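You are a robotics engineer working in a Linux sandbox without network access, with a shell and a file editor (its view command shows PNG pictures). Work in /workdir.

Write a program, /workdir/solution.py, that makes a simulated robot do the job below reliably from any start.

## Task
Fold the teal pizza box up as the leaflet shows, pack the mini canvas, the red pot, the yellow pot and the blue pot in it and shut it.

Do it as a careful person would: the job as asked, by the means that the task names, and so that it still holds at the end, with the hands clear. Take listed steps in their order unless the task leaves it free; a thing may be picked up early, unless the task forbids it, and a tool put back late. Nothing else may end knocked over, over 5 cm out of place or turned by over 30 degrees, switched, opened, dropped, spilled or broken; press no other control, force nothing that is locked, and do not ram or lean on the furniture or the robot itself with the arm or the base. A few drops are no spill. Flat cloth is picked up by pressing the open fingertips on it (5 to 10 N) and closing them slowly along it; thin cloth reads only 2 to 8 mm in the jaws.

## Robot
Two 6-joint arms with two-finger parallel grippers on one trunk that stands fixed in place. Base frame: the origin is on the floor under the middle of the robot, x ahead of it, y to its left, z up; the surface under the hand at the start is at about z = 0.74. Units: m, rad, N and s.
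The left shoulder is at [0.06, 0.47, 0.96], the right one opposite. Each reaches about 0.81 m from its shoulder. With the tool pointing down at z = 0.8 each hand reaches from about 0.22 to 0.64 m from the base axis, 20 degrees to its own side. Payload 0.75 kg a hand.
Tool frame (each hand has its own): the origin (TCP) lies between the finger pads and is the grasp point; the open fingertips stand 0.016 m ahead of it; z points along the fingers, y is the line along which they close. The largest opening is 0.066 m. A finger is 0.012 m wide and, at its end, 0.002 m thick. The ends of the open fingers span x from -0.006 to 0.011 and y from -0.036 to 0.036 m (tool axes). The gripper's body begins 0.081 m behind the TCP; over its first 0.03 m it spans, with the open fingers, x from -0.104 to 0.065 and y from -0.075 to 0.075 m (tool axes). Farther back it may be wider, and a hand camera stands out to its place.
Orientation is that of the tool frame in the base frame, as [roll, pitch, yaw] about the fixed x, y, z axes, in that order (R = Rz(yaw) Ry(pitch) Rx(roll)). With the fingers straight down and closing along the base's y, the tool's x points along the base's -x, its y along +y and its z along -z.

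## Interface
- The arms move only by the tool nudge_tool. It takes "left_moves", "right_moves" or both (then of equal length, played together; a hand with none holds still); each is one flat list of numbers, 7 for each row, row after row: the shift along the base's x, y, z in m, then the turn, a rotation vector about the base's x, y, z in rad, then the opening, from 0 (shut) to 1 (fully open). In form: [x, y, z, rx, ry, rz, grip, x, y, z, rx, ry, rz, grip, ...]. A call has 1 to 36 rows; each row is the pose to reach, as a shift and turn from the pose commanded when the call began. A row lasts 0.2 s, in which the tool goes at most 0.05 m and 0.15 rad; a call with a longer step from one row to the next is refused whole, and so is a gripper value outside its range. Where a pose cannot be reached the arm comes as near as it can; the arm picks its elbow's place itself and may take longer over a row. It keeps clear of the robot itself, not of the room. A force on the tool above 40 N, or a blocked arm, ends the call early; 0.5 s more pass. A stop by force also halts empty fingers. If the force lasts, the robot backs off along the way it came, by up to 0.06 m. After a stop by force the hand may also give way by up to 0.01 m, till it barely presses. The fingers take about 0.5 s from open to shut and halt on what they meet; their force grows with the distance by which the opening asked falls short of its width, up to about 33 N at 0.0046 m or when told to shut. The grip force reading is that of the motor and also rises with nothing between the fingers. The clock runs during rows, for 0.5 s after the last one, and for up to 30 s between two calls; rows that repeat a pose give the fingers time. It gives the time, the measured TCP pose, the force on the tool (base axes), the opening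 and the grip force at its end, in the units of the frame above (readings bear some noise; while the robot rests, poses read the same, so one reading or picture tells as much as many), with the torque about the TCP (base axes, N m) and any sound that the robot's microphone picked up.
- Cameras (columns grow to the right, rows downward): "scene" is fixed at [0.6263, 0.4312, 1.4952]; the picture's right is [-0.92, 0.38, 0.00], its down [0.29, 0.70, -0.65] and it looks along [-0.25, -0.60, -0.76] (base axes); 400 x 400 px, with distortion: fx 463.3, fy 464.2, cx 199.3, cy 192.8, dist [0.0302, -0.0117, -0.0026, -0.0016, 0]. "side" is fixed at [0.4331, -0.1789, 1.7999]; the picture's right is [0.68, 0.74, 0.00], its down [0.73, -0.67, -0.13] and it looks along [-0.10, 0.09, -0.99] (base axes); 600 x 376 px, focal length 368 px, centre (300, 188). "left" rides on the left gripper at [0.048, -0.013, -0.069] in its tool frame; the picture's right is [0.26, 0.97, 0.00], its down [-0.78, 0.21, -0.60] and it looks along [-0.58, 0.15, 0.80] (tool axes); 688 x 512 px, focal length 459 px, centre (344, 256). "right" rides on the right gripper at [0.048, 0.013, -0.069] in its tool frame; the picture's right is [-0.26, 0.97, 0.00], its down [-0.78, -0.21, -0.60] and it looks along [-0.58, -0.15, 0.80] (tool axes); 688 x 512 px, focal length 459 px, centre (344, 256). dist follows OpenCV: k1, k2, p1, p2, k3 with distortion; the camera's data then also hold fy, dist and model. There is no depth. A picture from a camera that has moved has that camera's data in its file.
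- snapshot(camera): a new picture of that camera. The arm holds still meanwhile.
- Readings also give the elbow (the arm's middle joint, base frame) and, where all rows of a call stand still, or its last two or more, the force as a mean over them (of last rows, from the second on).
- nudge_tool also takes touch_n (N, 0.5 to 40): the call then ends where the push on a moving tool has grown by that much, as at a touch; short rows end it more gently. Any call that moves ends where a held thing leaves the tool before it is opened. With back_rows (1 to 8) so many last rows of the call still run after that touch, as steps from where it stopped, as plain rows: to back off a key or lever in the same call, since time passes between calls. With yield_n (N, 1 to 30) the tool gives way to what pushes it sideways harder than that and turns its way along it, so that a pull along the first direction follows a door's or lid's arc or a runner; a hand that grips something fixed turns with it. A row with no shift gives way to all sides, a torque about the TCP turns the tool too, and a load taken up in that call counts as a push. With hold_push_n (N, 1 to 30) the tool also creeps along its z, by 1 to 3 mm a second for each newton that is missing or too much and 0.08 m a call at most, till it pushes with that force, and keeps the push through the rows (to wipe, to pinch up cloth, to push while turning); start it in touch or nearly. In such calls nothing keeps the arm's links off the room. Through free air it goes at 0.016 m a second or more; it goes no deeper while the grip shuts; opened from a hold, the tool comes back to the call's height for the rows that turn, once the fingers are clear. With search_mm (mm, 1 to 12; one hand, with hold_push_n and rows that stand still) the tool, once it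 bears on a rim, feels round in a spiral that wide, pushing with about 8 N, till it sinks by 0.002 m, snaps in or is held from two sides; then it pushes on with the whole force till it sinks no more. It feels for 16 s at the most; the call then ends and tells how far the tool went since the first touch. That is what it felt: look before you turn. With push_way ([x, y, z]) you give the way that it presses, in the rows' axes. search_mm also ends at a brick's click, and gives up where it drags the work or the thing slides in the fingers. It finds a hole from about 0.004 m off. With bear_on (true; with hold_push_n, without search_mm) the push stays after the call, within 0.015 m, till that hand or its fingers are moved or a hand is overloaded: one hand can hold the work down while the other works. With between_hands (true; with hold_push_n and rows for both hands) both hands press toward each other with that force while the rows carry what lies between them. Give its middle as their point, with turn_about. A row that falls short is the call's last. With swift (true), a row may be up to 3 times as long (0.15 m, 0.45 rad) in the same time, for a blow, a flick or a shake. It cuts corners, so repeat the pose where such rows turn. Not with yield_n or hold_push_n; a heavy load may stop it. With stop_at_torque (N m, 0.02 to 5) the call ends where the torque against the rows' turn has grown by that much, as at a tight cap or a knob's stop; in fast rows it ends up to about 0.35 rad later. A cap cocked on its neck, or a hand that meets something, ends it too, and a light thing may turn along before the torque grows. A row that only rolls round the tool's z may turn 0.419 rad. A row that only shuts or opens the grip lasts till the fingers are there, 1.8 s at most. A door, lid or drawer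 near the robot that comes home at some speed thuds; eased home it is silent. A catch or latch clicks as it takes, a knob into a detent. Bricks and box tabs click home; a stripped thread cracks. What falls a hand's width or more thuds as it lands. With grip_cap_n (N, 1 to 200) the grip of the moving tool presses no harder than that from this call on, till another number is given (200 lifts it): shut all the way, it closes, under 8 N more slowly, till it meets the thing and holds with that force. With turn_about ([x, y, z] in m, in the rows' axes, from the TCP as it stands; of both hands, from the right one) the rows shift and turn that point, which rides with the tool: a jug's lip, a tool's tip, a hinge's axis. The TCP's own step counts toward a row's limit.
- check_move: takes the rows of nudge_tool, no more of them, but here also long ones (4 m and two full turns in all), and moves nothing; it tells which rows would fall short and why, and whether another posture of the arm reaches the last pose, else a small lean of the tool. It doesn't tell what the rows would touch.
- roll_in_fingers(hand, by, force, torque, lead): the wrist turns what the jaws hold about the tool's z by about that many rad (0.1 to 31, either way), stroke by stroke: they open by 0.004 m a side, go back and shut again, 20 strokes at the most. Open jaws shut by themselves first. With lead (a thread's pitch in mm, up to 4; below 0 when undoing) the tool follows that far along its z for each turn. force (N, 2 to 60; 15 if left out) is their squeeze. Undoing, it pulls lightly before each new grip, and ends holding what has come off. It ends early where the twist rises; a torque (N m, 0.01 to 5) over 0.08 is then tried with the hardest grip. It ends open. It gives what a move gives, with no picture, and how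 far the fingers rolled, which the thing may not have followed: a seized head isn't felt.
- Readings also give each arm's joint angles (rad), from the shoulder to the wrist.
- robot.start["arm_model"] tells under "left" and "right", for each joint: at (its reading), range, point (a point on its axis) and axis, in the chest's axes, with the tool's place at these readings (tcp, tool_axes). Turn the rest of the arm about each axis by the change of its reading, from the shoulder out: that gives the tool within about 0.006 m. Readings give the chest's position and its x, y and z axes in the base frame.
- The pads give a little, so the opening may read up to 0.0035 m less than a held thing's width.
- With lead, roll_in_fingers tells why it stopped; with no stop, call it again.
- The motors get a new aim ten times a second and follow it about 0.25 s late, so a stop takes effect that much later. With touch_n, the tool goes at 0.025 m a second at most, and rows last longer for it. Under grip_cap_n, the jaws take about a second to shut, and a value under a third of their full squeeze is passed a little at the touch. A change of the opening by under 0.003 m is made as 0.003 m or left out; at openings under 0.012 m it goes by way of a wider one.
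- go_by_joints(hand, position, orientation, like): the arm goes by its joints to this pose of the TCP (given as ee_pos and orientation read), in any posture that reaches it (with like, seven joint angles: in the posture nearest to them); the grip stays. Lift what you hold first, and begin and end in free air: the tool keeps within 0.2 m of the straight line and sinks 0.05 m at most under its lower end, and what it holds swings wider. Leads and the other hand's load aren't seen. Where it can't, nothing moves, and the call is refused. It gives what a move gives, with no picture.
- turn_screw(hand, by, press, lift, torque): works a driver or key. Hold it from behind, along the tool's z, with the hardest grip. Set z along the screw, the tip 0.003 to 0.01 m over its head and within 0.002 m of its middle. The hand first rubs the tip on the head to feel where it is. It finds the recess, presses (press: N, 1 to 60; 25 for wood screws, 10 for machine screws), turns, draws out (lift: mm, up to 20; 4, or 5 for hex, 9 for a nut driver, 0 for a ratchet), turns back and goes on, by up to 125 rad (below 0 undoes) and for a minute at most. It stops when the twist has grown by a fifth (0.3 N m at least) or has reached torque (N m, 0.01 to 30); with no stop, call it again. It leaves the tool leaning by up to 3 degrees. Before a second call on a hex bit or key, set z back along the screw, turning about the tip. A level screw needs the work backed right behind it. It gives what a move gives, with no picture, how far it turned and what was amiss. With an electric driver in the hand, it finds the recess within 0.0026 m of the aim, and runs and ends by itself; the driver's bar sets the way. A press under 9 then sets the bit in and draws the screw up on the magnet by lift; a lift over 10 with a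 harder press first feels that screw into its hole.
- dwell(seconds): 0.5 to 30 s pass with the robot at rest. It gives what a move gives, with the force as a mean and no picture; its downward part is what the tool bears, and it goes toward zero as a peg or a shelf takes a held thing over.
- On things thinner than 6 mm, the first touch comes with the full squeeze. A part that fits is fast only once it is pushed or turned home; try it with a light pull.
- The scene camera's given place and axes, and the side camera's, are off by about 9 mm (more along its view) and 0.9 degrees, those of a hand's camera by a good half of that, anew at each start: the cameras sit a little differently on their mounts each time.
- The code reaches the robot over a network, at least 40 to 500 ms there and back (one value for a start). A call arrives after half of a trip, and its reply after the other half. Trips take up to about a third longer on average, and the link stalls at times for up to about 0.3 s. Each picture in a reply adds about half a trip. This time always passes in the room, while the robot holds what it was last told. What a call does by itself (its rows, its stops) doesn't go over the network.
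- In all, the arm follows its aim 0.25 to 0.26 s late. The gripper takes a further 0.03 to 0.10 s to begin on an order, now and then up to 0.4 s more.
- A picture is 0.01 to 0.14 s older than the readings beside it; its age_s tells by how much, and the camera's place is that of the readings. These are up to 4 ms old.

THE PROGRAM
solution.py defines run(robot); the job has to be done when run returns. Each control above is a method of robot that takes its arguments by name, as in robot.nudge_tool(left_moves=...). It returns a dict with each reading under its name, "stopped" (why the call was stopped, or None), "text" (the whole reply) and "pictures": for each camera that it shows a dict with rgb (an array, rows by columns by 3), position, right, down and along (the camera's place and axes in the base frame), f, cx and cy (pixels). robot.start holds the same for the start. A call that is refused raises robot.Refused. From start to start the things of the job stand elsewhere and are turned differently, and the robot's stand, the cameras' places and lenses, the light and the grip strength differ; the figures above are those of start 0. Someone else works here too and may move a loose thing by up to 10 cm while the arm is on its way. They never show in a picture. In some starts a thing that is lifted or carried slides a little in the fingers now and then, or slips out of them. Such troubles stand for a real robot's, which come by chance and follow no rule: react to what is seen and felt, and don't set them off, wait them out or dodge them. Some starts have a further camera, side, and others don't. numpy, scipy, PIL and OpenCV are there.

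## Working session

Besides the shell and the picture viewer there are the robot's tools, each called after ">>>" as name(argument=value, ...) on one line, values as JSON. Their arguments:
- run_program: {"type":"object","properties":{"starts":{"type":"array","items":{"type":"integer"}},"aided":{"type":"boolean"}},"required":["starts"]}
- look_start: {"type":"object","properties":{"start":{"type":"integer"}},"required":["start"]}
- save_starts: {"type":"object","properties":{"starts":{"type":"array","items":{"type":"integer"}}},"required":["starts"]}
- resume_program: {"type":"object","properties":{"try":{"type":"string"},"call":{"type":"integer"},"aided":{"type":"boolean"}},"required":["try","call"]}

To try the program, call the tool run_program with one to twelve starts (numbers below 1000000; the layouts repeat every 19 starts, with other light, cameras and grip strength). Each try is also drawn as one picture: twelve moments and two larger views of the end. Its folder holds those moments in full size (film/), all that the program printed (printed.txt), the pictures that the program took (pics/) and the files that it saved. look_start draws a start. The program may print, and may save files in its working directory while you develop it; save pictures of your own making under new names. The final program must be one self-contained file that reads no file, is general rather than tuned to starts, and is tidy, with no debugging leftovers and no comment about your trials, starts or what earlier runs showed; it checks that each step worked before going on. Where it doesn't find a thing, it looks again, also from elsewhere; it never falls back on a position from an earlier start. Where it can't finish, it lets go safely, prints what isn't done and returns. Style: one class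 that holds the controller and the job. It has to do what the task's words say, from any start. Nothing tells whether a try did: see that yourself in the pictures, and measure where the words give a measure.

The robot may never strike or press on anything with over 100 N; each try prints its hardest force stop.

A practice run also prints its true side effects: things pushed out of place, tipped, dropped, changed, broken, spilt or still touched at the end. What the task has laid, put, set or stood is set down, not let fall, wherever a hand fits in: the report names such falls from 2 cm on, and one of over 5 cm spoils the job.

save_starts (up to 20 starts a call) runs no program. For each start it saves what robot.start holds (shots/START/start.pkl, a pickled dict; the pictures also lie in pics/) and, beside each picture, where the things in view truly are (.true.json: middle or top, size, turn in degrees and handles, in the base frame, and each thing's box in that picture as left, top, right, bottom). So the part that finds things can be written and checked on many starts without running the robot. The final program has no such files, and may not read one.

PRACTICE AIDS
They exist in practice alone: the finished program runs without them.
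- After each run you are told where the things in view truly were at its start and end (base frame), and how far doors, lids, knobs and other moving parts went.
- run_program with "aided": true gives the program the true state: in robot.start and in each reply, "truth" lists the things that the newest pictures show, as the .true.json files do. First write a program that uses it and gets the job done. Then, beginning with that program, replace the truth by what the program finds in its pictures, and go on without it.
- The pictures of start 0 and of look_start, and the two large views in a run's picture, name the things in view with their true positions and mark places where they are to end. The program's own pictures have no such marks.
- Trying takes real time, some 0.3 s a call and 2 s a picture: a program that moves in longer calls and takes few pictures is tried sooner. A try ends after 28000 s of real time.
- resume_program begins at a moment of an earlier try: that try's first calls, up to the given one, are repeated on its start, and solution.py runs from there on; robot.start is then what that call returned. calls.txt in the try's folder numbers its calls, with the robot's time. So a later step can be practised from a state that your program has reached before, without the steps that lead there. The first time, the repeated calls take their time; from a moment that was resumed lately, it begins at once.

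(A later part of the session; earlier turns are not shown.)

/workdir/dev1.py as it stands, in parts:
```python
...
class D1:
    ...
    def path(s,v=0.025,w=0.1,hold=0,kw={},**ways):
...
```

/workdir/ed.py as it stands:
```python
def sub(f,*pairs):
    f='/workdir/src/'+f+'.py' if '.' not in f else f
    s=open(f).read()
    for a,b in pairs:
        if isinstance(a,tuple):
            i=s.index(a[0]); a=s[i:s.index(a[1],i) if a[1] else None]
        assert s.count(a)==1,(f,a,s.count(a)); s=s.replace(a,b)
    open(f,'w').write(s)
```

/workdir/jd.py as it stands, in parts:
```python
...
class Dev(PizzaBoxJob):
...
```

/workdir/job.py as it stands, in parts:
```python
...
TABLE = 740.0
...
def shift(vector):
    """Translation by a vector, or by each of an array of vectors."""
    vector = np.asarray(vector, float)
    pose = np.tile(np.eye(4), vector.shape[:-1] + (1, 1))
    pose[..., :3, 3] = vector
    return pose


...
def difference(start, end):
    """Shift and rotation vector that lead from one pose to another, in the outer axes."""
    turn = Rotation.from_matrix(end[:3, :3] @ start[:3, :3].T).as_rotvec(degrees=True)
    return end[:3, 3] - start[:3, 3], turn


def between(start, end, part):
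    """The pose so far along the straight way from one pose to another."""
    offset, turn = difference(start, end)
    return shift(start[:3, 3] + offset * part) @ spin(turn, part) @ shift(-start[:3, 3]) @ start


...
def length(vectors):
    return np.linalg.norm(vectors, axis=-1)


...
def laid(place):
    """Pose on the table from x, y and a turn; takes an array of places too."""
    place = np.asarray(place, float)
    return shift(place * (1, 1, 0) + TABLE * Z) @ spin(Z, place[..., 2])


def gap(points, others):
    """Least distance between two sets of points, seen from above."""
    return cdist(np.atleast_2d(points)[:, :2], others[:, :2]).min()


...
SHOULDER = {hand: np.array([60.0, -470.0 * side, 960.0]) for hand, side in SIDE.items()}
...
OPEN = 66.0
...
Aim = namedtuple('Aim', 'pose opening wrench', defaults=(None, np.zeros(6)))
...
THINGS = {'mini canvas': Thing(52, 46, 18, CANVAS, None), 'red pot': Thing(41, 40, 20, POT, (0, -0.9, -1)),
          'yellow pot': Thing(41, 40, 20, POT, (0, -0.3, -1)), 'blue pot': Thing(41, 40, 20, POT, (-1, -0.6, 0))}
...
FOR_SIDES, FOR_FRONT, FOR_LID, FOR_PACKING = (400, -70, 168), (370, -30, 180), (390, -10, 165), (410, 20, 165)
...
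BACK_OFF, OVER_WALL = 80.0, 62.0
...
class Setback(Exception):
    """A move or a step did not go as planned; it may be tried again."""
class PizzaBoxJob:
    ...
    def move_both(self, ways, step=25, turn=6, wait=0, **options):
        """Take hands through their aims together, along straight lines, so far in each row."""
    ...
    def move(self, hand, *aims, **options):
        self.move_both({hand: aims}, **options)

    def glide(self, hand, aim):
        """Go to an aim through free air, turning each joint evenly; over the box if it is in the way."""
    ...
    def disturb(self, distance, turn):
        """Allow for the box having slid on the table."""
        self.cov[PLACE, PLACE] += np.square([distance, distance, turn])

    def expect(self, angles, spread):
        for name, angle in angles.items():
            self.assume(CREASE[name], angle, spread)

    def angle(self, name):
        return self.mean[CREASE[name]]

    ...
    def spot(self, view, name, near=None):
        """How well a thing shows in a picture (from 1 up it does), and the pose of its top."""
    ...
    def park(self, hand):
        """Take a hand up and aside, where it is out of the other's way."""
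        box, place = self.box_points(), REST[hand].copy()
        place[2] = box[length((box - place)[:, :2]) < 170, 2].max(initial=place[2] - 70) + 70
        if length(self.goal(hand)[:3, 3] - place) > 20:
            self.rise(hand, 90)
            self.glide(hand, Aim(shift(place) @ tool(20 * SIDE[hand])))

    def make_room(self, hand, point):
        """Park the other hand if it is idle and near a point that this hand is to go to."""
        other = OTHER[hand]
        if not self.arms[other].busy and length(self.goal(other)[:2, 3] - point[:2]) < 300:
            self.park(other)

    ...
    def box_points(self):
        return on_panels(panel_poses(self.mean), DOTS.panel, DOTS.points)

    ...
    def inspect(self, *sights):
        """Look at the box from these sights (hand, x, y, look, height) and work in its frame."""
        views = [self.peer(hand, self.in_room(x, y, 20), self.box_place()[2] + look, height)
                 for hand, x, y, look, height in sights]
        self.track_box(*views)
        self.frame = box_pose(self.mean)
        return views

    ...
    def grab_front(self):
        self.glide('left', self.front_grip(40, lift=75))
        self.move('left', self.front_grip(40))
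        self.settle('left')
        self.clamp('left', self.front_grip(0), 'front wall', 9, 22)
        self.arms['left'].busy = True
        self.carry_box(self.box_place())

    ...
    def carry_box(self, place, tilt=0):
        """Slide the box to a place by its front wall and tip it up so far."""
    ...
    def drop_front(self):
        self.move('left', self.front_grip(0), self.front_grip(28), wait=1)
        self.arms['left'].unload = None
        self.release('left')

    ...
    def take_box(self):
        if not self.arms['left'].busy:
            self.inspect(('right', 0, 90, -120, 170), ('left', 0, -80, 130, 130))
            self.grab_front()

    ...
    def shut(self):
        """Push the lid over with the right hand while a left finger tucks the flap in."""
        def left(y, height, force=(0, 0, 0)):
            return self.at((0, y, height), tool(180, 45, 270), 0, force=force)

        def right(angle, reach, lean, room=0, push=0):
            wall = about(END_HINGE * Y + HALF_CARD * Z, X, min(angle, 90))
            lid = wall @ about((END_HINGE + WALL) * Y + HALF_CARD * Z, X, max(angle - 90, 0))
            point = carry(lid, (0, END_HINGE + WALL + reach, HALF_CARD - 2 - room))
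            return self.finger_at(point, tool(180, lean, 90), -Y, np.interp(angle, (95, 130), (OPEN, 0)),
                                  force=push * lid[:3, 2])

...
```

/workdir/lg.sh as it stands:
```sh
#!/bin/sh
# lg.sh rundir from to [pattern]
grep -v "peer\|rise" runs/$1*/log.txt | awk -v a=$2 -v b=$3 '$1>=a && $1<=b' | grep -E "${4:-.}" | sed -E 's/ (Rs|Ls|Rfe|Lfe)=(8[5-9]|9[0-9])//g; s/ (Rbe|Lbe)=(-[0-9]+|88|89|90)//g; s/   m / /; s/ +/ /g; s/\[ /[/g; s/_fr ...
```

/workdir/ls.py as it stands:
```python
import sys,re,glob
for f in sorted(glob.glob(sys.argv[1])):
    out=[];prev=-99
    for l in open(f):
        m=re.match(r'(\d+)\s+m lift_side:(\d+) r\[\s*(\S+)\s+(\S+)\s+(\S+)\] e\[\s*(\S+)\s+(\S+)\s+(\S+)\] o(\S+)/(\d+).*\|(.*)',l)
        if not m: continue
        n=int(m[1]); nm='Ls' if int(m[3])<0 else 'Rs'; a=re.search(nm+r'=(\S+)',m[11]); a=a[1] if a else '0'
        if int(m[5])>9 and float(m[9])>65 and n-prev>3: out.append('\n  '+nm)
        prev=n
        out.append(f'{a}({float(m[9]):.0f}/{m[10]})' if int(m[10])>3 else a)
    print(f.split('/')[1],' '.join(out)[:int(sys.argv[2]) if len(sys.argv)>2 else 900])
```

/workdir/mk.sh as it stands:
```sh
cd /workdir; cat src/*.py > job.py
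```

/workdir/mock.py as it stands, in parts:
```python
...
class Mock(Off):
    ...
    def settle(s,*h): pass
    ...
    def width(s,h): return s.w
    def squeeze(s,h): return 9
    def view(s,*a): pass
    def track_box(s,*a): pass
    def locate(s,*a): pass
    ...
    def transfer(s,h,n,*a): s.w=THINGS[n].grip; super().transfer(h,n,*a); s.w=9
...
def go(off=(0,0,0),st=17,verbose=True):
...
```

>>> resume_program(try="066_start86", call=138, aided=true)

```text
start 86: the program ran to its end; ended at 617 s after 178 calls; force stops 0; side effects: none; picture: runs/075_start86/film.png
truly, at the start (base frame, m): teal pizza box middle [0.311, -0.148, 0.741], turned 113.0 degrees; mini canvas middle [0.627, 0.188, 0.749], turned -86.0 degrees; teal pizza box inside top [0.31, -0.149, 0.743], turned 113.0 degrees; red pot middle [0.498, 0.257, 0.75], turned -38.0 degrees; yellow pot middle [0.311, 0.074, 0.75], turned 130.0 degrees; blue pot middle [0.467, 0.076, 0.75], turned -54.0 degrees; teal pizza box front wall middle [0.419, -0.102, 0.741], turned to -0.0 degrees (shut 90.0, open 0.0); teal pizza box right side middle [0.267, -0.045, 0.741], turned to 0.0 degrees (shut 90.0, open 0.0); teal pizza box wall top middle [0.446, -0.091, 0.741], turned to -0.0 degrees (shut 90.0, open 0.0); teal pizza box right front ear middle [0.375, 0.001, 0.741], turned to -0.0 degrees (shut 90.0, open 0.0); teal pizza box left side middle [0.355, -0.251, 0.741], turned to 0.0 degrees (shut 90.0, open 0.0); teal pizza box back wall middle [0.203, -0.194, 0.741], turned to -0.0 degrees (shut 90.0, open 0.0); teal pizza box inner wall middle [0.472, -0.079, 0.741], turned to 0.0 degrees (shut 90.0, open 0.0); teal pizza box left front ear middle [0.463, -0.205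, 0.741], turned to -0.0 degrees (shut 90.0, open 0.0); teal pizza box right back ear middle [0.16, -0.091, 0.741], turned to 0.0 degrees (shut 90.0, open 0.0); teal pizza box left back ear middle [0.248, -0.297, 0.741], turned to 0.0 degrees (shut 90.0, open 0.0)
truly, at the end (base frame, m): teal pizza box middle [0.406, -0.064, 0.742], turned 164.0 degrees; mini canvas middle [0.627, 0.188, 0.749], turned -86.0 degrees; teal pizza box inside top [0.406, -0.066, 0.743], turned 164.0 degrees; red pot middle [0.498, 0.257, 0.75], turned -38.0 degrees; yellow pot middle [0.523, 0.17, 0.75], turned 155.0 degrees; blue pot middle [0.566, 0.114, 0.75], turned -44.0 degrees; teal pizza box lid middle [0.343, -0.285, 0.741], turned to 0.0 degrees (shut 90.0, open 0.0); teal pizza box right back ear middle [0.284, -0.15, 0.767], turned to -12.3 degrees (shut 90.0, open 0.0); teal pizza box right lid wing middle [0.244, -0.26, 0.742], turned to 0.2 degrees (shut 90.0, open 0.0); teal pizza box back wall middle [0.374, -0.177, 0.741], turned to 0.0 degrees (shut 90.0, open 0.0); teal pizza box lid flap middle [0.313, -0.388, 0.742], turned to 0.0 degrees (shut 90.0, open 0.0); teal pizza box left back ear middle [0.463, -0.202, 0.767], turned to -9.3 degrees (shut 90.0, open 0.0); teal pizza box left lid wing middle [0.44, -0.316, 0.742], turned to 1.3 degrees (shut 90.0, open 0.0); teal pizza box right front ear middle [0.348, 0.074, 0.767], turned to -12.3 degrees (shut 90.0, open 0.0); teal pizza box right side middle [0.322, -0.04, 0.767], turned to 87.7 degrees (shut 90.0, open 0.0); teal pizza box inner wall middle [0.454, 0.104, 0.741], turned to 0.5 degrees (shut 90.0, open 0.0)
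truly, parts that move: teal pizza box front wall turns from 90 (shut) to 0 (open) degrees: -0 at the start, -0.1 to 0.5 on the way, -0 at the end; teal pizza box right side turns from 90 (shut) to 0 (open) degrees: 0 at the start, 0 to 148.1 on the way, 87.7 at the end; teal pizza box wall top turns from 90 (shut) to 0 (open) degrees: -0 at the start, -0.5 to -0 on the way, -0.4 at the end; teal pizza box right front ear turns from 90 (shut) to 0 (open) degrees: -0 at the start, -27.8 to 0.2 on the way, -12.3 at the end; teal pizza box left side turns from 90 (shut) to 0 (open) degrees: 0 at the start, -0.1 to 146.3 on the way, 86.5 at the end; teal pizza box back wall turns from 90 (shut) to 0 (open) degrees: -0 at the start, -0 to 2.3 on the way, 0 at the end; teal pizza box inner wall turns from 90 (shut) to 0 (open) degrees: 0 at the start, 0 to 0.6 on the way, 0.5 at the end; teal pizza box left front ear turns from 90 (shut) to 0 (open) degrees: -0 at the start, -23.1 to 0.3 on the way, -9.1 at the end
[] | 406,-64,164 Rs=88 Rfe=-12 Rbe=-12 Lbe=-9
```

```bash
cd /workdir; python ls.py 'runs/075*/log.txt'; W=130 ./lg.sh 075 0 999 "tip_over|hold|clamp|STEP|SETB|!!| v "
```

```text
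075_start86 
  Ls 0 0 0 0 0(58/8) 10(58/8) 0 0(58/8) 14(58/8) 0 0(58/8) 0 0 0(58/8) 0 0 0(58/5) 0(58/8) 10(58/8) 0 0(58/7) 13(57/8) 0 0(58/8) 0 0 0 0 0 0 0(59/8) 11(59/8) 0 0(59/8) 15(59/8) 0 0(59/8) 16(59/8) 2 3(59/8) 21(58/8) 7 7(57/8) 32(56/8) 13 13(54/8) 56(51/8) 26 26 35(40/7) 53(28/4) 67(16/5) 81 126(3/17) 89(2/14) 65 
  Ls 11 11 11 11 11(56/8) 35(53/7) 14 14 17(46/11) 59(43/13) 26 25 28(41/14) 44(32/13) 63(20/5) 76 84(3/14) 126(4/14) 89(2/14) 66
145 v 1 right 143 e(-2,2,1.2,t-0) 
145 v 1 right 145 e(-1,2,1.2,t-0) 
180 v 3 right 171 e(-1,2,0.8,t-0) 
180 v 3 right 167 e(-1,2,0.7,t-0) 
180 v 3 right 171 e(-1,3,0.7,t-0) 
180 v 3 right 167 e(-1,2,0.7,t-0) 
180 v 3 right 114 e(-1,3,0.7,t-0) Ls+50
180 v 3 right 167 e(-1,2,0.7,t-0) Ls+50
208 !! stopped in row 4 (right hand): the held thing left the tool; the commanded pose is now the measured one []
209 !! stopped in row 1 (right hand): the held thing left the tool; the commanded pose is now the measured one []
213 !! stopped in row 4 (right hand): the held thing left the tool; the commanded pose is now the measured one []
226 v 5 right 145 e(-3,2,0.9,t-0) 
226 v 5 right 143 e(-1,2,0.7,t-0) 
228 hold:1338 r[-123 69 12] e[-2 4 0] o5.6/0 | 403,-64,163 Rs=65
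230 hold:1340 r[-119 64 3] e[2 -1 0] o0.0/7 | 404,-63,163 Rs=65
233 tip_over:1452 l[92 -56 21] e[2 -1 -1] o66.0/0 r[-119 65 3] e[2 0 -1] o0.0/7 | 404,-63,163 Rs=65
234 clamp:1350 l[86 -54 23] e[-4 1 1] o2.2/26 r[-118 64 3] e[2 -1 -1] o0.0/7 | 402,-63,164
235 tip_over:1455 l[61 -56 95] e[-1 -1 -2] o2.0/27 r[-118 64 3] e[2 -1 -1] o0.0/7 | 410,-65,163 t25 Ls=23 Lbe=2 bw=2 Lw=6
237 tip_over:1457 l[76 -55 62] e[-3 0 -2] o2.0/27 r[-119 63 3] e[2 -2 0] o0.0/7 | 405,-63,163 t13 Ls=13 Lbe=2 bw=2 Lw=3
239 tip_over:1459 l[91 -54 20] e[2 1 -2] o66.0/0 | 401,-64,162 Rs=66 Ls=11
248 v 7 right 144 e(-2,2,1.3,t-0) Rs-4
248 v 7 right 128 e(-1,2,1.3,t-0) Rs-4
265 !! stopped in row 4 (right hand): the held thing left the tool; the commanded pose is now the measured one []
268 !! stopped in row 4 (right hand): the held thing left the tool; the commanded pose is now the measured one []
285 v 9 right 141 e(-2,1,0.6,t-0) 
285 v 9 left 224 e(-1,2,0.6,t-0) 
287 hold:1338 l[-3 -175 13] e[-3 -3 1] o66.0/0 | 399,-66,162 Rs=64 Ls=66
289 hold:1340 l[2 -169 7] e[2 3 2] o65.8/0 | 399,-66,162 Rs=64 Ls=66
314 v 11 right 144 e(-2,1,0.6,t-0) 
314 v 11 left 244 e(-1,2,0.6,t-0) 
314 STEP 5 raising the sides t=612 wall=573 cpu=6 | 406,-64,164 Rfe=-12 Lfe=-9 e(-1,2,0.6,t-0) 
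```

```bash
cd /workdir; W=125 ./lg.sh 067 330 999 "swing|transfer|shut|STEP|carry|clamp" | tail -78
```

```text
357 carry_box:1677 l[3 -90 16] e[3 -2 -6] o9.2/23 | 395,2,166 t27 fw=90 top=91 iw=90 bw=-11 lid=-3
367 clamp:1346 l[10 -83 11] e[10 5 -11] o8.6/20 r[5 329 -44] e[-3 -1 1] o2.0/27 | 385,-1,165 t32 fw=90 top=91 iw=90 lid=-3
369 swing:1714 l[5 -87 16] e[5 1 -6] o8.6/20 r[2 74 236] e[-6 3 -1] o2.0/27 | 384,-12,163 fw=90 top=91 iw=90 lid=14 flap=-2
371 swing:1717 l[4 -86 16] e[4 2 -6] o8.6/20 r[6 292 135] e[-1 0 0] o2.0/27 | 385,-13,164 fw=90 top=91 iw=90
372 swing:1718 l[4 -86 15] e[4 2 -7] o8.6/20 r[6 292 134] e[-1 0 -1] o33.7/0 | 385,-13,164 fw=90 top=91 iw=90
373 swing:1719 l[4 -86 15] e[4 2 -7] o8.6/21 r[6 358 179] e[0 -1 0] o33.7/0 | 385,-13,164 fw=90 top=91 iw=90
379 STEP 9 raising the lid t=730 wall=316 cpu=3 | 385,-13,164 fw=90 top=91 iw=90 e(-3,-0,0.9,t0) Ls-4 top-9 iw+7
380 carry_box:1677 l[5 -90 15] e[5 -2 -7] o8.6/20 | 388,-3,165 t20 fw=90 top=91 iw=90
390 clamp:1346 l[9 -85 14] e[9 3 -8] o8.6/21 r[108 245 95] e[0 -2 2] o2.0/28 | 384,-7,165 t20 fw=90 top=91 iw=90 lid=-2
391 swing:1714 l[5 -86 20] e[5 2 -2] o8.9/22 r[70 242 102] e[7 1 -1] o2.6/27 | 386,-5,163 t19 fw=90 top=91 iw=90 lid=-12 Rw=1
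393 swing:1717 l[4 -86 20] e[4 2 -2] o8.9/21 r[85 235 114] e[1 0 0] o2.0/27 | 386,-4,162 t19 fw=90 top=91 iw=90 lid=-6 Rw=84 
394 swing:1718 l[7 -81 18] e[7 7 -4] o8.6/21 r[85 234 115] e[0 -1 1] o34.0/0 | 381,-8,162 t19 fw=90 top=91 iw=90 lid=-3 Rw=84
395 swing:1719 l[7 -81 18] e[7 7 -4] o8.6/20 r[82 271 183] e[-1 -1 -1] o34.0/0 | 381,-8,162 t19 fw=90 top=91 iw=90 lid=-3 Rw=
399 clamp:1346 l[7 -82 18] e[8 6 -5] o8.6/21 r[-105 245 88] e[-1 2 -1] o2.0/27 | 382,-8,163 t21 fw=90 top=91 iw=90 lid=-5 Lw=
400 swing:1714 l[8 -82 17] e[8 6 -5] o9.2/22 r[-61 240 101] e[-2 1 1] o2.0/27 | 390,-10,169 t20 fw=90 top=91 iw=90 lid=-2 Lw=
402 swing:1717 l[9 -82 17] e[9 6 -5] o8.9/21 r[-81 232 112] e[0 0 1] o2.0/27 | 387,-9,168 t19 fw=90 top=91 iw=90 Lw=84 flap=-
403 swing:1718 l[9 -82 17] e[9 6 -5] o8.6/20 r[-82 232 112] e[0 0 1] o34.0/0 | 385,-8,166 t19 fw=90 top=91 iw=90 Lw=83 flap=-
404 swing:1719 l[9 -82 17] e[9 6 -5] o8.6/20 r[-85 270 182] e[0 1 0] o34.0/0 | 385,-8,166 t19 fw=90 top=91 iw=90 Lw=83 flap=-
404 STEP 10 folding the wings t=794 wall=465 cpu=4 | 385,-8,166 t19 fw=90 top=91 iw=90 Lw=83 flap=-17 e(-2,3,0.1,t2) Ls-4 top
405 carry_box:1677 l[1 -92 15] e[1 -4 -7] o8.6/20 | 394,-9,166 fw=90 top=91 iw=90 bw=34
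415 clamp:1346 l[0 -91 16] e[0 -3 -6] o8.6/20 r[-12 289 126] e[0 -1 0] o2.0/27 | 394,-9,166 fw=90 top=91 iw=90 Lw=83 flap=-17
416 swing:1714 l[1 -90 16] e[1 -2 -6] o8.6/20 r[-9 267 130] e[2 -1 1] o2.0/28 | 392,-10,166 fw=90 top=91 iw=90 Rw=84 Lw=83 fl
418 swing:1717 l[1 -90 15] e[1 -2 -7] o8.6/20 r[-11 276 136] e[0 0 1] o2.0/26 | 393,-11,166 fw=90 top=91 iw=90 Lw=83 flap=68
419 swing:1718 l[1 -90 15] e[1 -2 -7] o8.6/20 r[-11 276 137] e[0 0 2] o34.0/0 | 393,-11,166 fw=90 top=91 iw=90 Lw=83 flap=68
420 swing:1719 l[1 -90 15] e[1 -2 -7] o8.6/21 r[-11 260 214] e[0 0 1] o34.0/0 | 393,-11,166 fw=90 top=91 iw=90 Lw=83 flap=68
420 STEP 11 folding the flap t=829 wall=546 cpu=5 | 393,-11,166 fw=90 top=91 iw=90 Lw=83 flap=68 e(-1,2,0.9,t0) Ls-4 top-9 iw
421 carry_box:1677 l[2 -92 15] e[2 -4 -7] o8.6/20 | 412,22,165 fw=90 top=91 iw=90 Lw=83 flap=68
441 transfer:1163 l[-63 -348 28] e[-1 -2 0] o65.3/0 | 411,23,165 fw=89 top=89 iw=90 bw=34 Rw=84 Lw=83 flap=68
443 transfer:1165 l[-59 -346 1] e[3 0 -3] o65.3/0 | 411,23,165 fw=89 top=89 iw=90 bw=34 Rw=84 Lw=83 flap=68
444 transfer:1166 l[-59 -345 1] e[3 0 -4] o44.6/16 | 411,23,165 fw=89 top=89 iw=90 bw=34 Rw=84 Lw=83 flap=68
445 transfer:1170 l[29 31 68] e[2 1 -2] o44.6/15 | 411,23,165 fw=89 top=89 iw=90 bw=34 flap=68
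447 transfer:1173 l[28 29 4] e[1 -1 -2] o44.9/15 | 411,23,165 fw=89 top=89 iw=90 bw=34 flap=68
448 transfer:1178 l[29 27 5] e[2 -3 -3] o59.7/0 | 413,23,165 fw=89 top=89 iw=90 bw=33 flap=68
449 transfer:1179 l[26 28 103] e[-1 -2 -5] o59.7/0 | 413,23,165 fw=89 top=89 iw=90 bw=33 flap=68
454 STEP 12 packing the mini canvas t=882 wall=619 cpu=7 | 413,23,165 fw=89 top=89 iw=90 bw=33 Rw=84 e(-5,-0,1.2,t-0) top-7 i
461 transfer:1163 l[49 -287 28] e[-1 1 0] o58.7/0 | 413,23,165 fw=89 top=89 iw=90 Rw=84 Lw=83 flap=68
462 transfer:1165 l[45 -286 3] e[0 2 -2] o58.7/0 | 413,23,165 fw=89 top=89 iw=90 Rw=84 Lw=83 flap=68
463 transfer:1166 l[43 -286 3] e[-3 1 -2] o38.3/16 | 413,23,165 fw=89 top=89 iw=90 Rw=84 Lw=83 flap=68
464 transfer:1170 l[-36 36 66] e[0 0 -4] o38.3/16 | 413,23,165 fw=89 top=89 iw=90 bw=33 flap=68
466 transfer:1173 l[-34 36 5] e[2 -1 -2] o38.3/16 | 413,23,165 fw=89 top=89 iw=90 bw=33 flap=68
467 transfer:1178 l[-35 37 5] e[2 0 -3] o49.2/0 | 415,22,165 fw=89 top=89 iw=90 bw=33 flap=68
468 transfer:1179 l[-35 27 103] e[0 -5 -4] o49.2/0 | 415,22,165 fw=89 top=89 iw=90 bw=33 flap=68
473 STEP 13 packing the red pot t=911 wall=658 cpu=7 | 415,22,165 top=89 iw=90 bw=33 Rw=84 Lw=83 e(-7,1,1.2,t-0) top-7 iw+7 b
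480 transfer:1163 l[77 -189 28] e[-1 -1 -1] o60.1/0 | 415,22,165 fw=89 top=89 iw=90 Rw=84 Lw=83 flap=68
482 transfer:1165 l[79 -188 3] e[1 -1 -2] o60.1/0 | 415,22,165 fw=89 top=89 iw=90 Rw=84 Lw=83 flap=68
483 transfer:1166 l[78 -187 3] e[0 0 -2] o38.3/15 | 415,22,165 fw=89 top=89 iw=90 Rw=84 Lw=83 flap=68
484 transfer:1170 l[-34 -40 67] e[0 -2 -3] o38.3/16 | 415,22,165 fw=89 top=89 iw=90 flap=68
486 transfer:1173 l[-33 -39 6] e[1 -1 -1] o38.3/15 | 415,22,165 fw=89 top=89 iw=90 bw=33 flap=68
487 transfer:1178 l[-34 -38 10] e[0 0 3] o49.2/0 | 415,22,165 fw=89 top=89 iw=90 bw=33 flap=68
488 transfer:1179 l[-34 -37 105] e[0 1 -2] o49.2/0 | 415,22,165 fw=89 top=89 iw=90 flap=68
491 STEP 14 packing the yellow pot t=937 wall=692 cpu=8 | 415,22,165 fw=89 top=89 iw=90 Rw=84 flap=68 e(-7,1,1.2,t-0) top-7 i
496 transfer:1163 l[167 -162 27] e[-1 -2 -2] o59.1/0 | 415,22,165 fw=89 top=89 iw=90 Rw=84 Lw=83 flap=68
498 transfer:1165 l[167 -161 3] e[0 -1 -2] o59.1/0 | 415,22,165 fw=89 top=89 iw=90 Rw=84 Lw=83 flap=68
499 transfer:1166 l[170 -162 3] e[2 -2 -2] o38.3/16 | 415,22,165 fw=89 top=89 iw=90 Rw=84 Lw=83 flap=68
500 transfer:1170 l[34 -42 69] e[0 0 -1] o38.3/16 | 415,22,165 fw=89 top=89 iw=90 bw=33 flap=68
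502 transfer:1173 l[34 -45 6] e[0 -3 -1] o38.3/15 | 415,22,165 fw=89 top=89 iw=90 bw=33 flap=68
503 transfer:1178 l[34 -45 6] e[0 -3 -1] o49.5/0 | 414,23,166 fw=89 top=89 iw=90 bw=33 flap=68
504 transfer:1179 l[32 -43 107] e[-2 -1 -1] o49.5/0 | 414,23,166 fw=89 top=89 iw=90 flap=68
507 STEP 15 packing the blue pot t=960 wall=725 cpu=8 | 414,23,166 fw=89 top=89 iw=90 Rw=84 flap=68 e(-6,-0,0.2,t-0) top-7 iw
519 clamp:1346 l[2 -89 20] e[2 -1 -2] o8.6/20 | 414,22,166 fw=90 top=89 iw=91 Rw=84 flap=68
520 carry_box:1677 l[1 -89 20] e[1 -1 -2] o8.6/20 | 414,21,166 fw=90 top=89 iw=91 Rw=84 flap=68
521 carry_box:1677 l[-3 -94 20] e[-3 -6 -2] o8.6/20 | 401,-9,166 fw=90 top=89 iw=91 Rw=84 flap=68
533 shut:1821 l[-2 -88 55] e[-2 -4 1] o0.0/21 | 401,-9,166 fw=89 top=89 iw=90 Rw=84 flap=68
535 shut:1824 l[-2 -88 55] e[-2 -4 1] o0.0/21 r[2 311 44] e[2 1 0] o66.0/0 | 401,-9,166 fw=90 top=89 iw=90 Lw=83 flap=68
536 shut:1826 l[-2 -88 55] e[-2 -4 1] o0.0/21 r[1 256 123] e[1 -2 3] o66.0/0 | 401,-9,166 fw=90 top=89 iw=90 Rw=84 Lw=83 flap
537 shut:1826 l[-2 -89 55] e[-2 -5 1] o0.0/22 r[2 182 165] e[2 -2 0] o66.0/0 | 401,-9,166 fw=90 top=89 iw=90 lid=3 Rw=84 Lw=8
538 shut:1826 l[-2 -89 55] e[-2 -5 1] o0.0/21 r[2 117 164] e[2 -2 2] o66.0/0 | 401,-9,166 fw=90 top=89 iw=90 lid=6 Rw=84 Lw=8
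539 shut:1826 l[-2 -89 55] e[-2 -5 1] o0.0/21 r[2 75 138] e[2 0 0] o37.6/0 | 401,-9,166 fw=90 top=89 iw=90 bw=90 lid=19 Rw=84
540 shut:1826 l[-2 -89 55] e[-2 -5 1] o0.0/21 r[1 40 120] e[1 2 1] o0.0/22 | 401,-9,166 fw=90 top=90 iw=90 bw=90 lid=38 Rw=84
541 shut:1826 l[-2 -89 55] e[-2 -5 1] o0.0/20 r[1 26 102] e[1 -1 2] o0.0/21 | 401,-9,166 fw=90 top=90 iw=90 bw=90 lid=53 Rw=8
542 shut:1826 l[-2 -89 55] e[-2 -5 1] o0.0/21 r[1 17 88] e[1 -1 3] o0.0/21 | 401,-9,166 fw=90 top=90 iw=90 bw=90 lid=65 Rw=87
543 shut:1827 l[0 -106 90] e[0 -1 -2] o0.0/21 | 401,-6,167 fw=89 top=90 iw=90 bw=90 lid=66 Rw=87 Lw=87 flap=67
544 shut:1828 l[2 -67 92] e[2 1 -6] o0.0/21 | 403,-1,167 fw=89 top=90 iw=90 bw=90 lid=61 Rw=87 Lw=87 flap=129
545 shut:1829 l[3 -73 60] e[3 3 -2] o0.0/22 r[0 10 73] e[0 -3 4] o0.0/22 | 403,-1,167 fw=89 top=90 iw=90 bw=86 lid=80 Rw=88 L
546 shut:1830 l[-2 -141 99] e[-2 -1 -1] o0.0/22 | 403,-2,167 fw=89 top=90 iw=90 bw=86 lid=81 Rw=88 Lw=88 flap=92
547 shut:1831 l[-1 -141 100] e[-1 -1 0] o0.0/21 r[2 13 52] e[2 1 -3] o0.0/21 | 401,-5,167 fw=89 top=90 bw=88 lid=94 Rw=88 Lw=
549 shut:1833 l[-1 -141 101] e[-1 -1 1] o0.0/21 r[1 10 114] e[1 -1 -1] o0.0/22 | 402,-5,167 fw=89 top=90 iw=90 bw=88 lid=94 R
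559 STEP 16 shutting the box t=1046 wall=854 cpu=10 | 402,-5,167 fw=89 top=90 iw=90 lid=94 Rw=88 Lw=88 flap=86 e(-6,1,-0.6,t-
```

```bash
cd /workdir; python - <<'EOF'
from ed import sub
sub('e_things',
(("    def transfer(self","        self.arms[hand].unload = Aim(end)\n"),
'''    def transfer(self, hand, name, grasp, motion):
        """Take a thing, carry it low but clear of the box, set it down and let it go."""
        thing, end, point = THINGS[name], motion @ grasp, self.places[name][:3, 3]
        self.make_room(hand, end[:3, 3])
        self.glide(hand, Aim(grasp @ shift(-60 * Z), min(thing.width + 18, OPEN)))
        score, pose = self.spot(self.view(hand), name, point)
        if score > 1 and length(pose[:3, 3] - point) > 8:
            self.places[name] = pose
            raise Setback(f'the {name} has been moved')
        self.move(hand, Aim(grasp @ shift(-24 * Z)))
        self.settle(hand)
        self.move(hand, Aim(grasp), step=8)
        self.move(hand, Aim(grasp, 0), wait=3, grip_cap_n=16)
        if abs(self.width(hand) - thing.grip) > 6:
            raise Setback(f'the {name} is not in the jaws')
        self.arms[hand].unload = Aim(grasp)
        walls = self.box_points()
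        walls = np.vstack([walls[walls[:, 2] > TABLE + 10], SHOULDER[hand]])
        way = [between(grasp, end, part) for part in np.linspace(0, 1, 13)]
        lifts = [np.interp(gap(pose[:3, 3], walls), (85, 125), (OVER_WALL, OVER_THINGS)) for pose in way]
        self.move(hand, *(Aim(shift(lift * Z) @ pose) for lift, pose in zip(lifts, way)), step=30, loaded=True)
'''),
("return self.transfer(hand, name, grasp, motion, 32)","return self.transfer(hand, name, grasp, motion)"),
("shift(32 * Z) @ motion @ grasp","shift(OVER_THINGS * Z) @ motion @ grasp"),
)
sub('a_head',("BACK_OFF, OVER_WALL = 80.0, 62.0","BACK_OFF, OVER_WALL, OVER_THINGS = 80.0, 62.0, 33.0"))
sub('f_fold',("self.disturb(2, 1 + length(difference(start, laid(place))[0]) / 25)","self.disturb(4, 1.5 + length(difference(start, laid(place))[0]) / 25)"))
sub('g_end',("self.transfer('left', name, *plan, OVER_WALL)","self.transfer('left', name, *plan)\n                self.disturb(3, 1)"),
(("        self.take_box()\n        self.carry_box(FOR_LID)\n","        self.move('right', right(180, 80, 25, push=10)"),
'''        def tuck():
            self.grab_front()
            self.carry_box(FOR_LID)
            self.drop_front()
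            self.inspect(('right', 0, 150, -120, 200), ('left', 0, -60, 130, 140))
            self.park('right')
            self.glide('left', left(-84, 85))
            self.move('left', left(-84, 60), left(-84, 54, -8 * Z), step=8)
            self.arms['left'].busy, self.suspicions = True, LID_STATES
            self.glide('right', right(40, 260, 45))
            self.move('right', right(20, 230, 58), right(20, 162, 58))
            self.move('right', *(right(*way, push=1) for way in (
                (45, 158, 58), (70, 150, 50), (90, 130, 38), (110, 100, 30), (130, 85, 25), (145, 80, 25),
                (158, 80, 25))), step=12)
            self.move('left', left(-100, 62), left(-105, 92))
            self.move('left', left(-68, 98, 2 * Y), step=8)
            self.move_both({'left': [left(-76, 62, 2 * Y)], 'right': [right(170, 80, 25, push=2)]}, step=6)
            self.move('left', left(-110, 66), left(-140, 100))
            self.arms['left'].busy = False

        self.inspect(('right', 0, 90, -120, 170), ('left', 0, -80, 130, 130))
        if self.lid_angle() < 150:
            tuck()
        else:
            self.park('left')
            self.glide('right', right(165, 80, 25, room=50))
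        self.suspicions = LID_STATES
'''),
("        self.arms['left'].busy = False\n        self.expect({'back wall': 89","        self.expect({'back wall': 89"),
("abs(self.angle('back wall') + self.angle('lid') - 181) > 5","abs(self.lid_angle() - 181) > 5"),
)
sub('f_fold',("if self.angle('back wall') + self.angle('lid') < 20:","if self.lid_angle() < 20:"),
("np.clip(53 - self.angle('back wall') - self.angle('lid'), 0, 30)","np.clip(53 - self.lid_angle(), 0, 30)"),
("    def watch_lid(self):","""    def lid_angle(self):
        \"\"\"How far the lid has come up from the table; 180 is shut.\"\"\"
        return self.angle('back wall') + self.angle('lid')

    def watch_lid(self):"""))
sub('a_head',("# Where in the box each","""# How the lid may stand once it has been pushed over: sprung back, ajar or shut.
LID_STATES = [{'back wall': wall, 'lid': lid, 'flap': flap}
              for wall, lid, flap in ((54, 10, 70), (54, 50, 72), (84, 78, 88), (88, 93, 86))]
# Where in the box each"""))
EOF
sh mk.sh; python mock.py 2>&1 | tail -22
```

```text
Traceback (most recent call last):
  File "/workdir/mock.py", line 39, in <module>
    if __name__=='__main__': print(go())
                                   ~~^^
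  File "/workdir/mock.py", line 28, in go
    try: step()
         ~~~~^^
  File "/workdir/job.py", line 1856, in pack
    self.transfer('left', name, *plan)
    ~~~~~~~~~~~~~^^^^^^^^^^^^^^^^^^^^^
  File "/workdir/mock.py", line 21, in transfer
    def transfer(s,h,n,*a): s.w=THINGS[n].grip; super().transfer(h,n,*a); s.w=9
                                                ~~~~~~~~~~~~~~~~^^^^^^^^
  File "/workdir/job.py", line 1170, in transfer
    score, pose = self.spot(self.view(hand), name, point)
                  ~~~~~~~~~^^^^^^^^^^^^^^^^^^^^^^^^^^^^^^
  File "/workdir/job.py", line 997, in spot
    pixels = self.pixels(view, points)
  File "/workdir/job.py", line 788, in pixels
    return project(view.picture, carry(np.linalg.inv(self.camera_pose(view, self.mean)), points))
                   ^^^^^^^^^^^^
AttributeError: 'NoneType' object has no attribute 'picture'
```

```bash
cd /workdir; python - <<'EOF'
from ed import sub
sub('e_things',("""        walls = self.box_points()
        walls = np.vstack([walls[walls[:, 2] > TABLE + 10], SHOULDER[hand]])
""","""        box = self.box_points()
        walls = box[box[:, 2] > TABLE + 10]
"""))
sub('a_head',("others[:, :2]).min()","others[:, :2]).min(initial=np.inf)"))
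sub('mock.py',("    def view(s,*a): pass","    def view(s,*a): pass\n    def spot(s,*a): return 0,None"))
EOF
sh mk.sh; python mock.py 2>&1 | tail -8 | cut -c1-150
cat > solution.py <<'EOF'
import os,sys; sys.path.insert(0,'/workdir')
os.environ['OMP_NUM_THREADS']=os.environ['OPENBLAS_NUM_THREADS']='1'
from jd import *
cv2.setNumThreads(1)
def run(robot): Dev(robot).go(0,99,tries=3)
EOF
cp solution.py full.py; free -m
```

```text
packing the mini canvas     l rows  105 margins [2.06 0.19 0.53 3.05 0.74 2.05] leaf 258 beam 81 xmax 680 zbody 101
packing the mini canvas     r rows   16 margins [2.17 1.02 1.2  2.91 0.61 2.08] leaf 194 beam 115 xmax 452 zbody 291
packing the red pot         l rows   67 margins [2.11 0.06 0.34 2.82 0.28 2.  ] leaf 219 beam 106 xmax 564 zbody 82
packing the yellow pot      l rows   54 margins [2.22 0.15 0.43 2.85 0.68 2.04] leaf 236 beam 90 xmax 548 zbody 101
packing the blue pot        l rows   56 margins [2.16 0.31 0.53 3.05 0.53 2.11] leaf 270 beam 6 xmax 532 zbody 101
shutting the box            l rows  138 margins [2.16 0.37 0.86 2.   0.84 2.11] leaf 274 beam 113 xmax 567 zbody 69
shutting the box            r rows  108 margins [2.07 0.57 0.45 1.32 0.47 1.54] leaf 10 beam 1 xmax 498 zbody 32
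['locking the front wall: the tabs have not clicked']
               total        used        free      shared  buff/cache   available
Mem:            3984         382        3536          13         291        3602
Swap:              0           0           0
```

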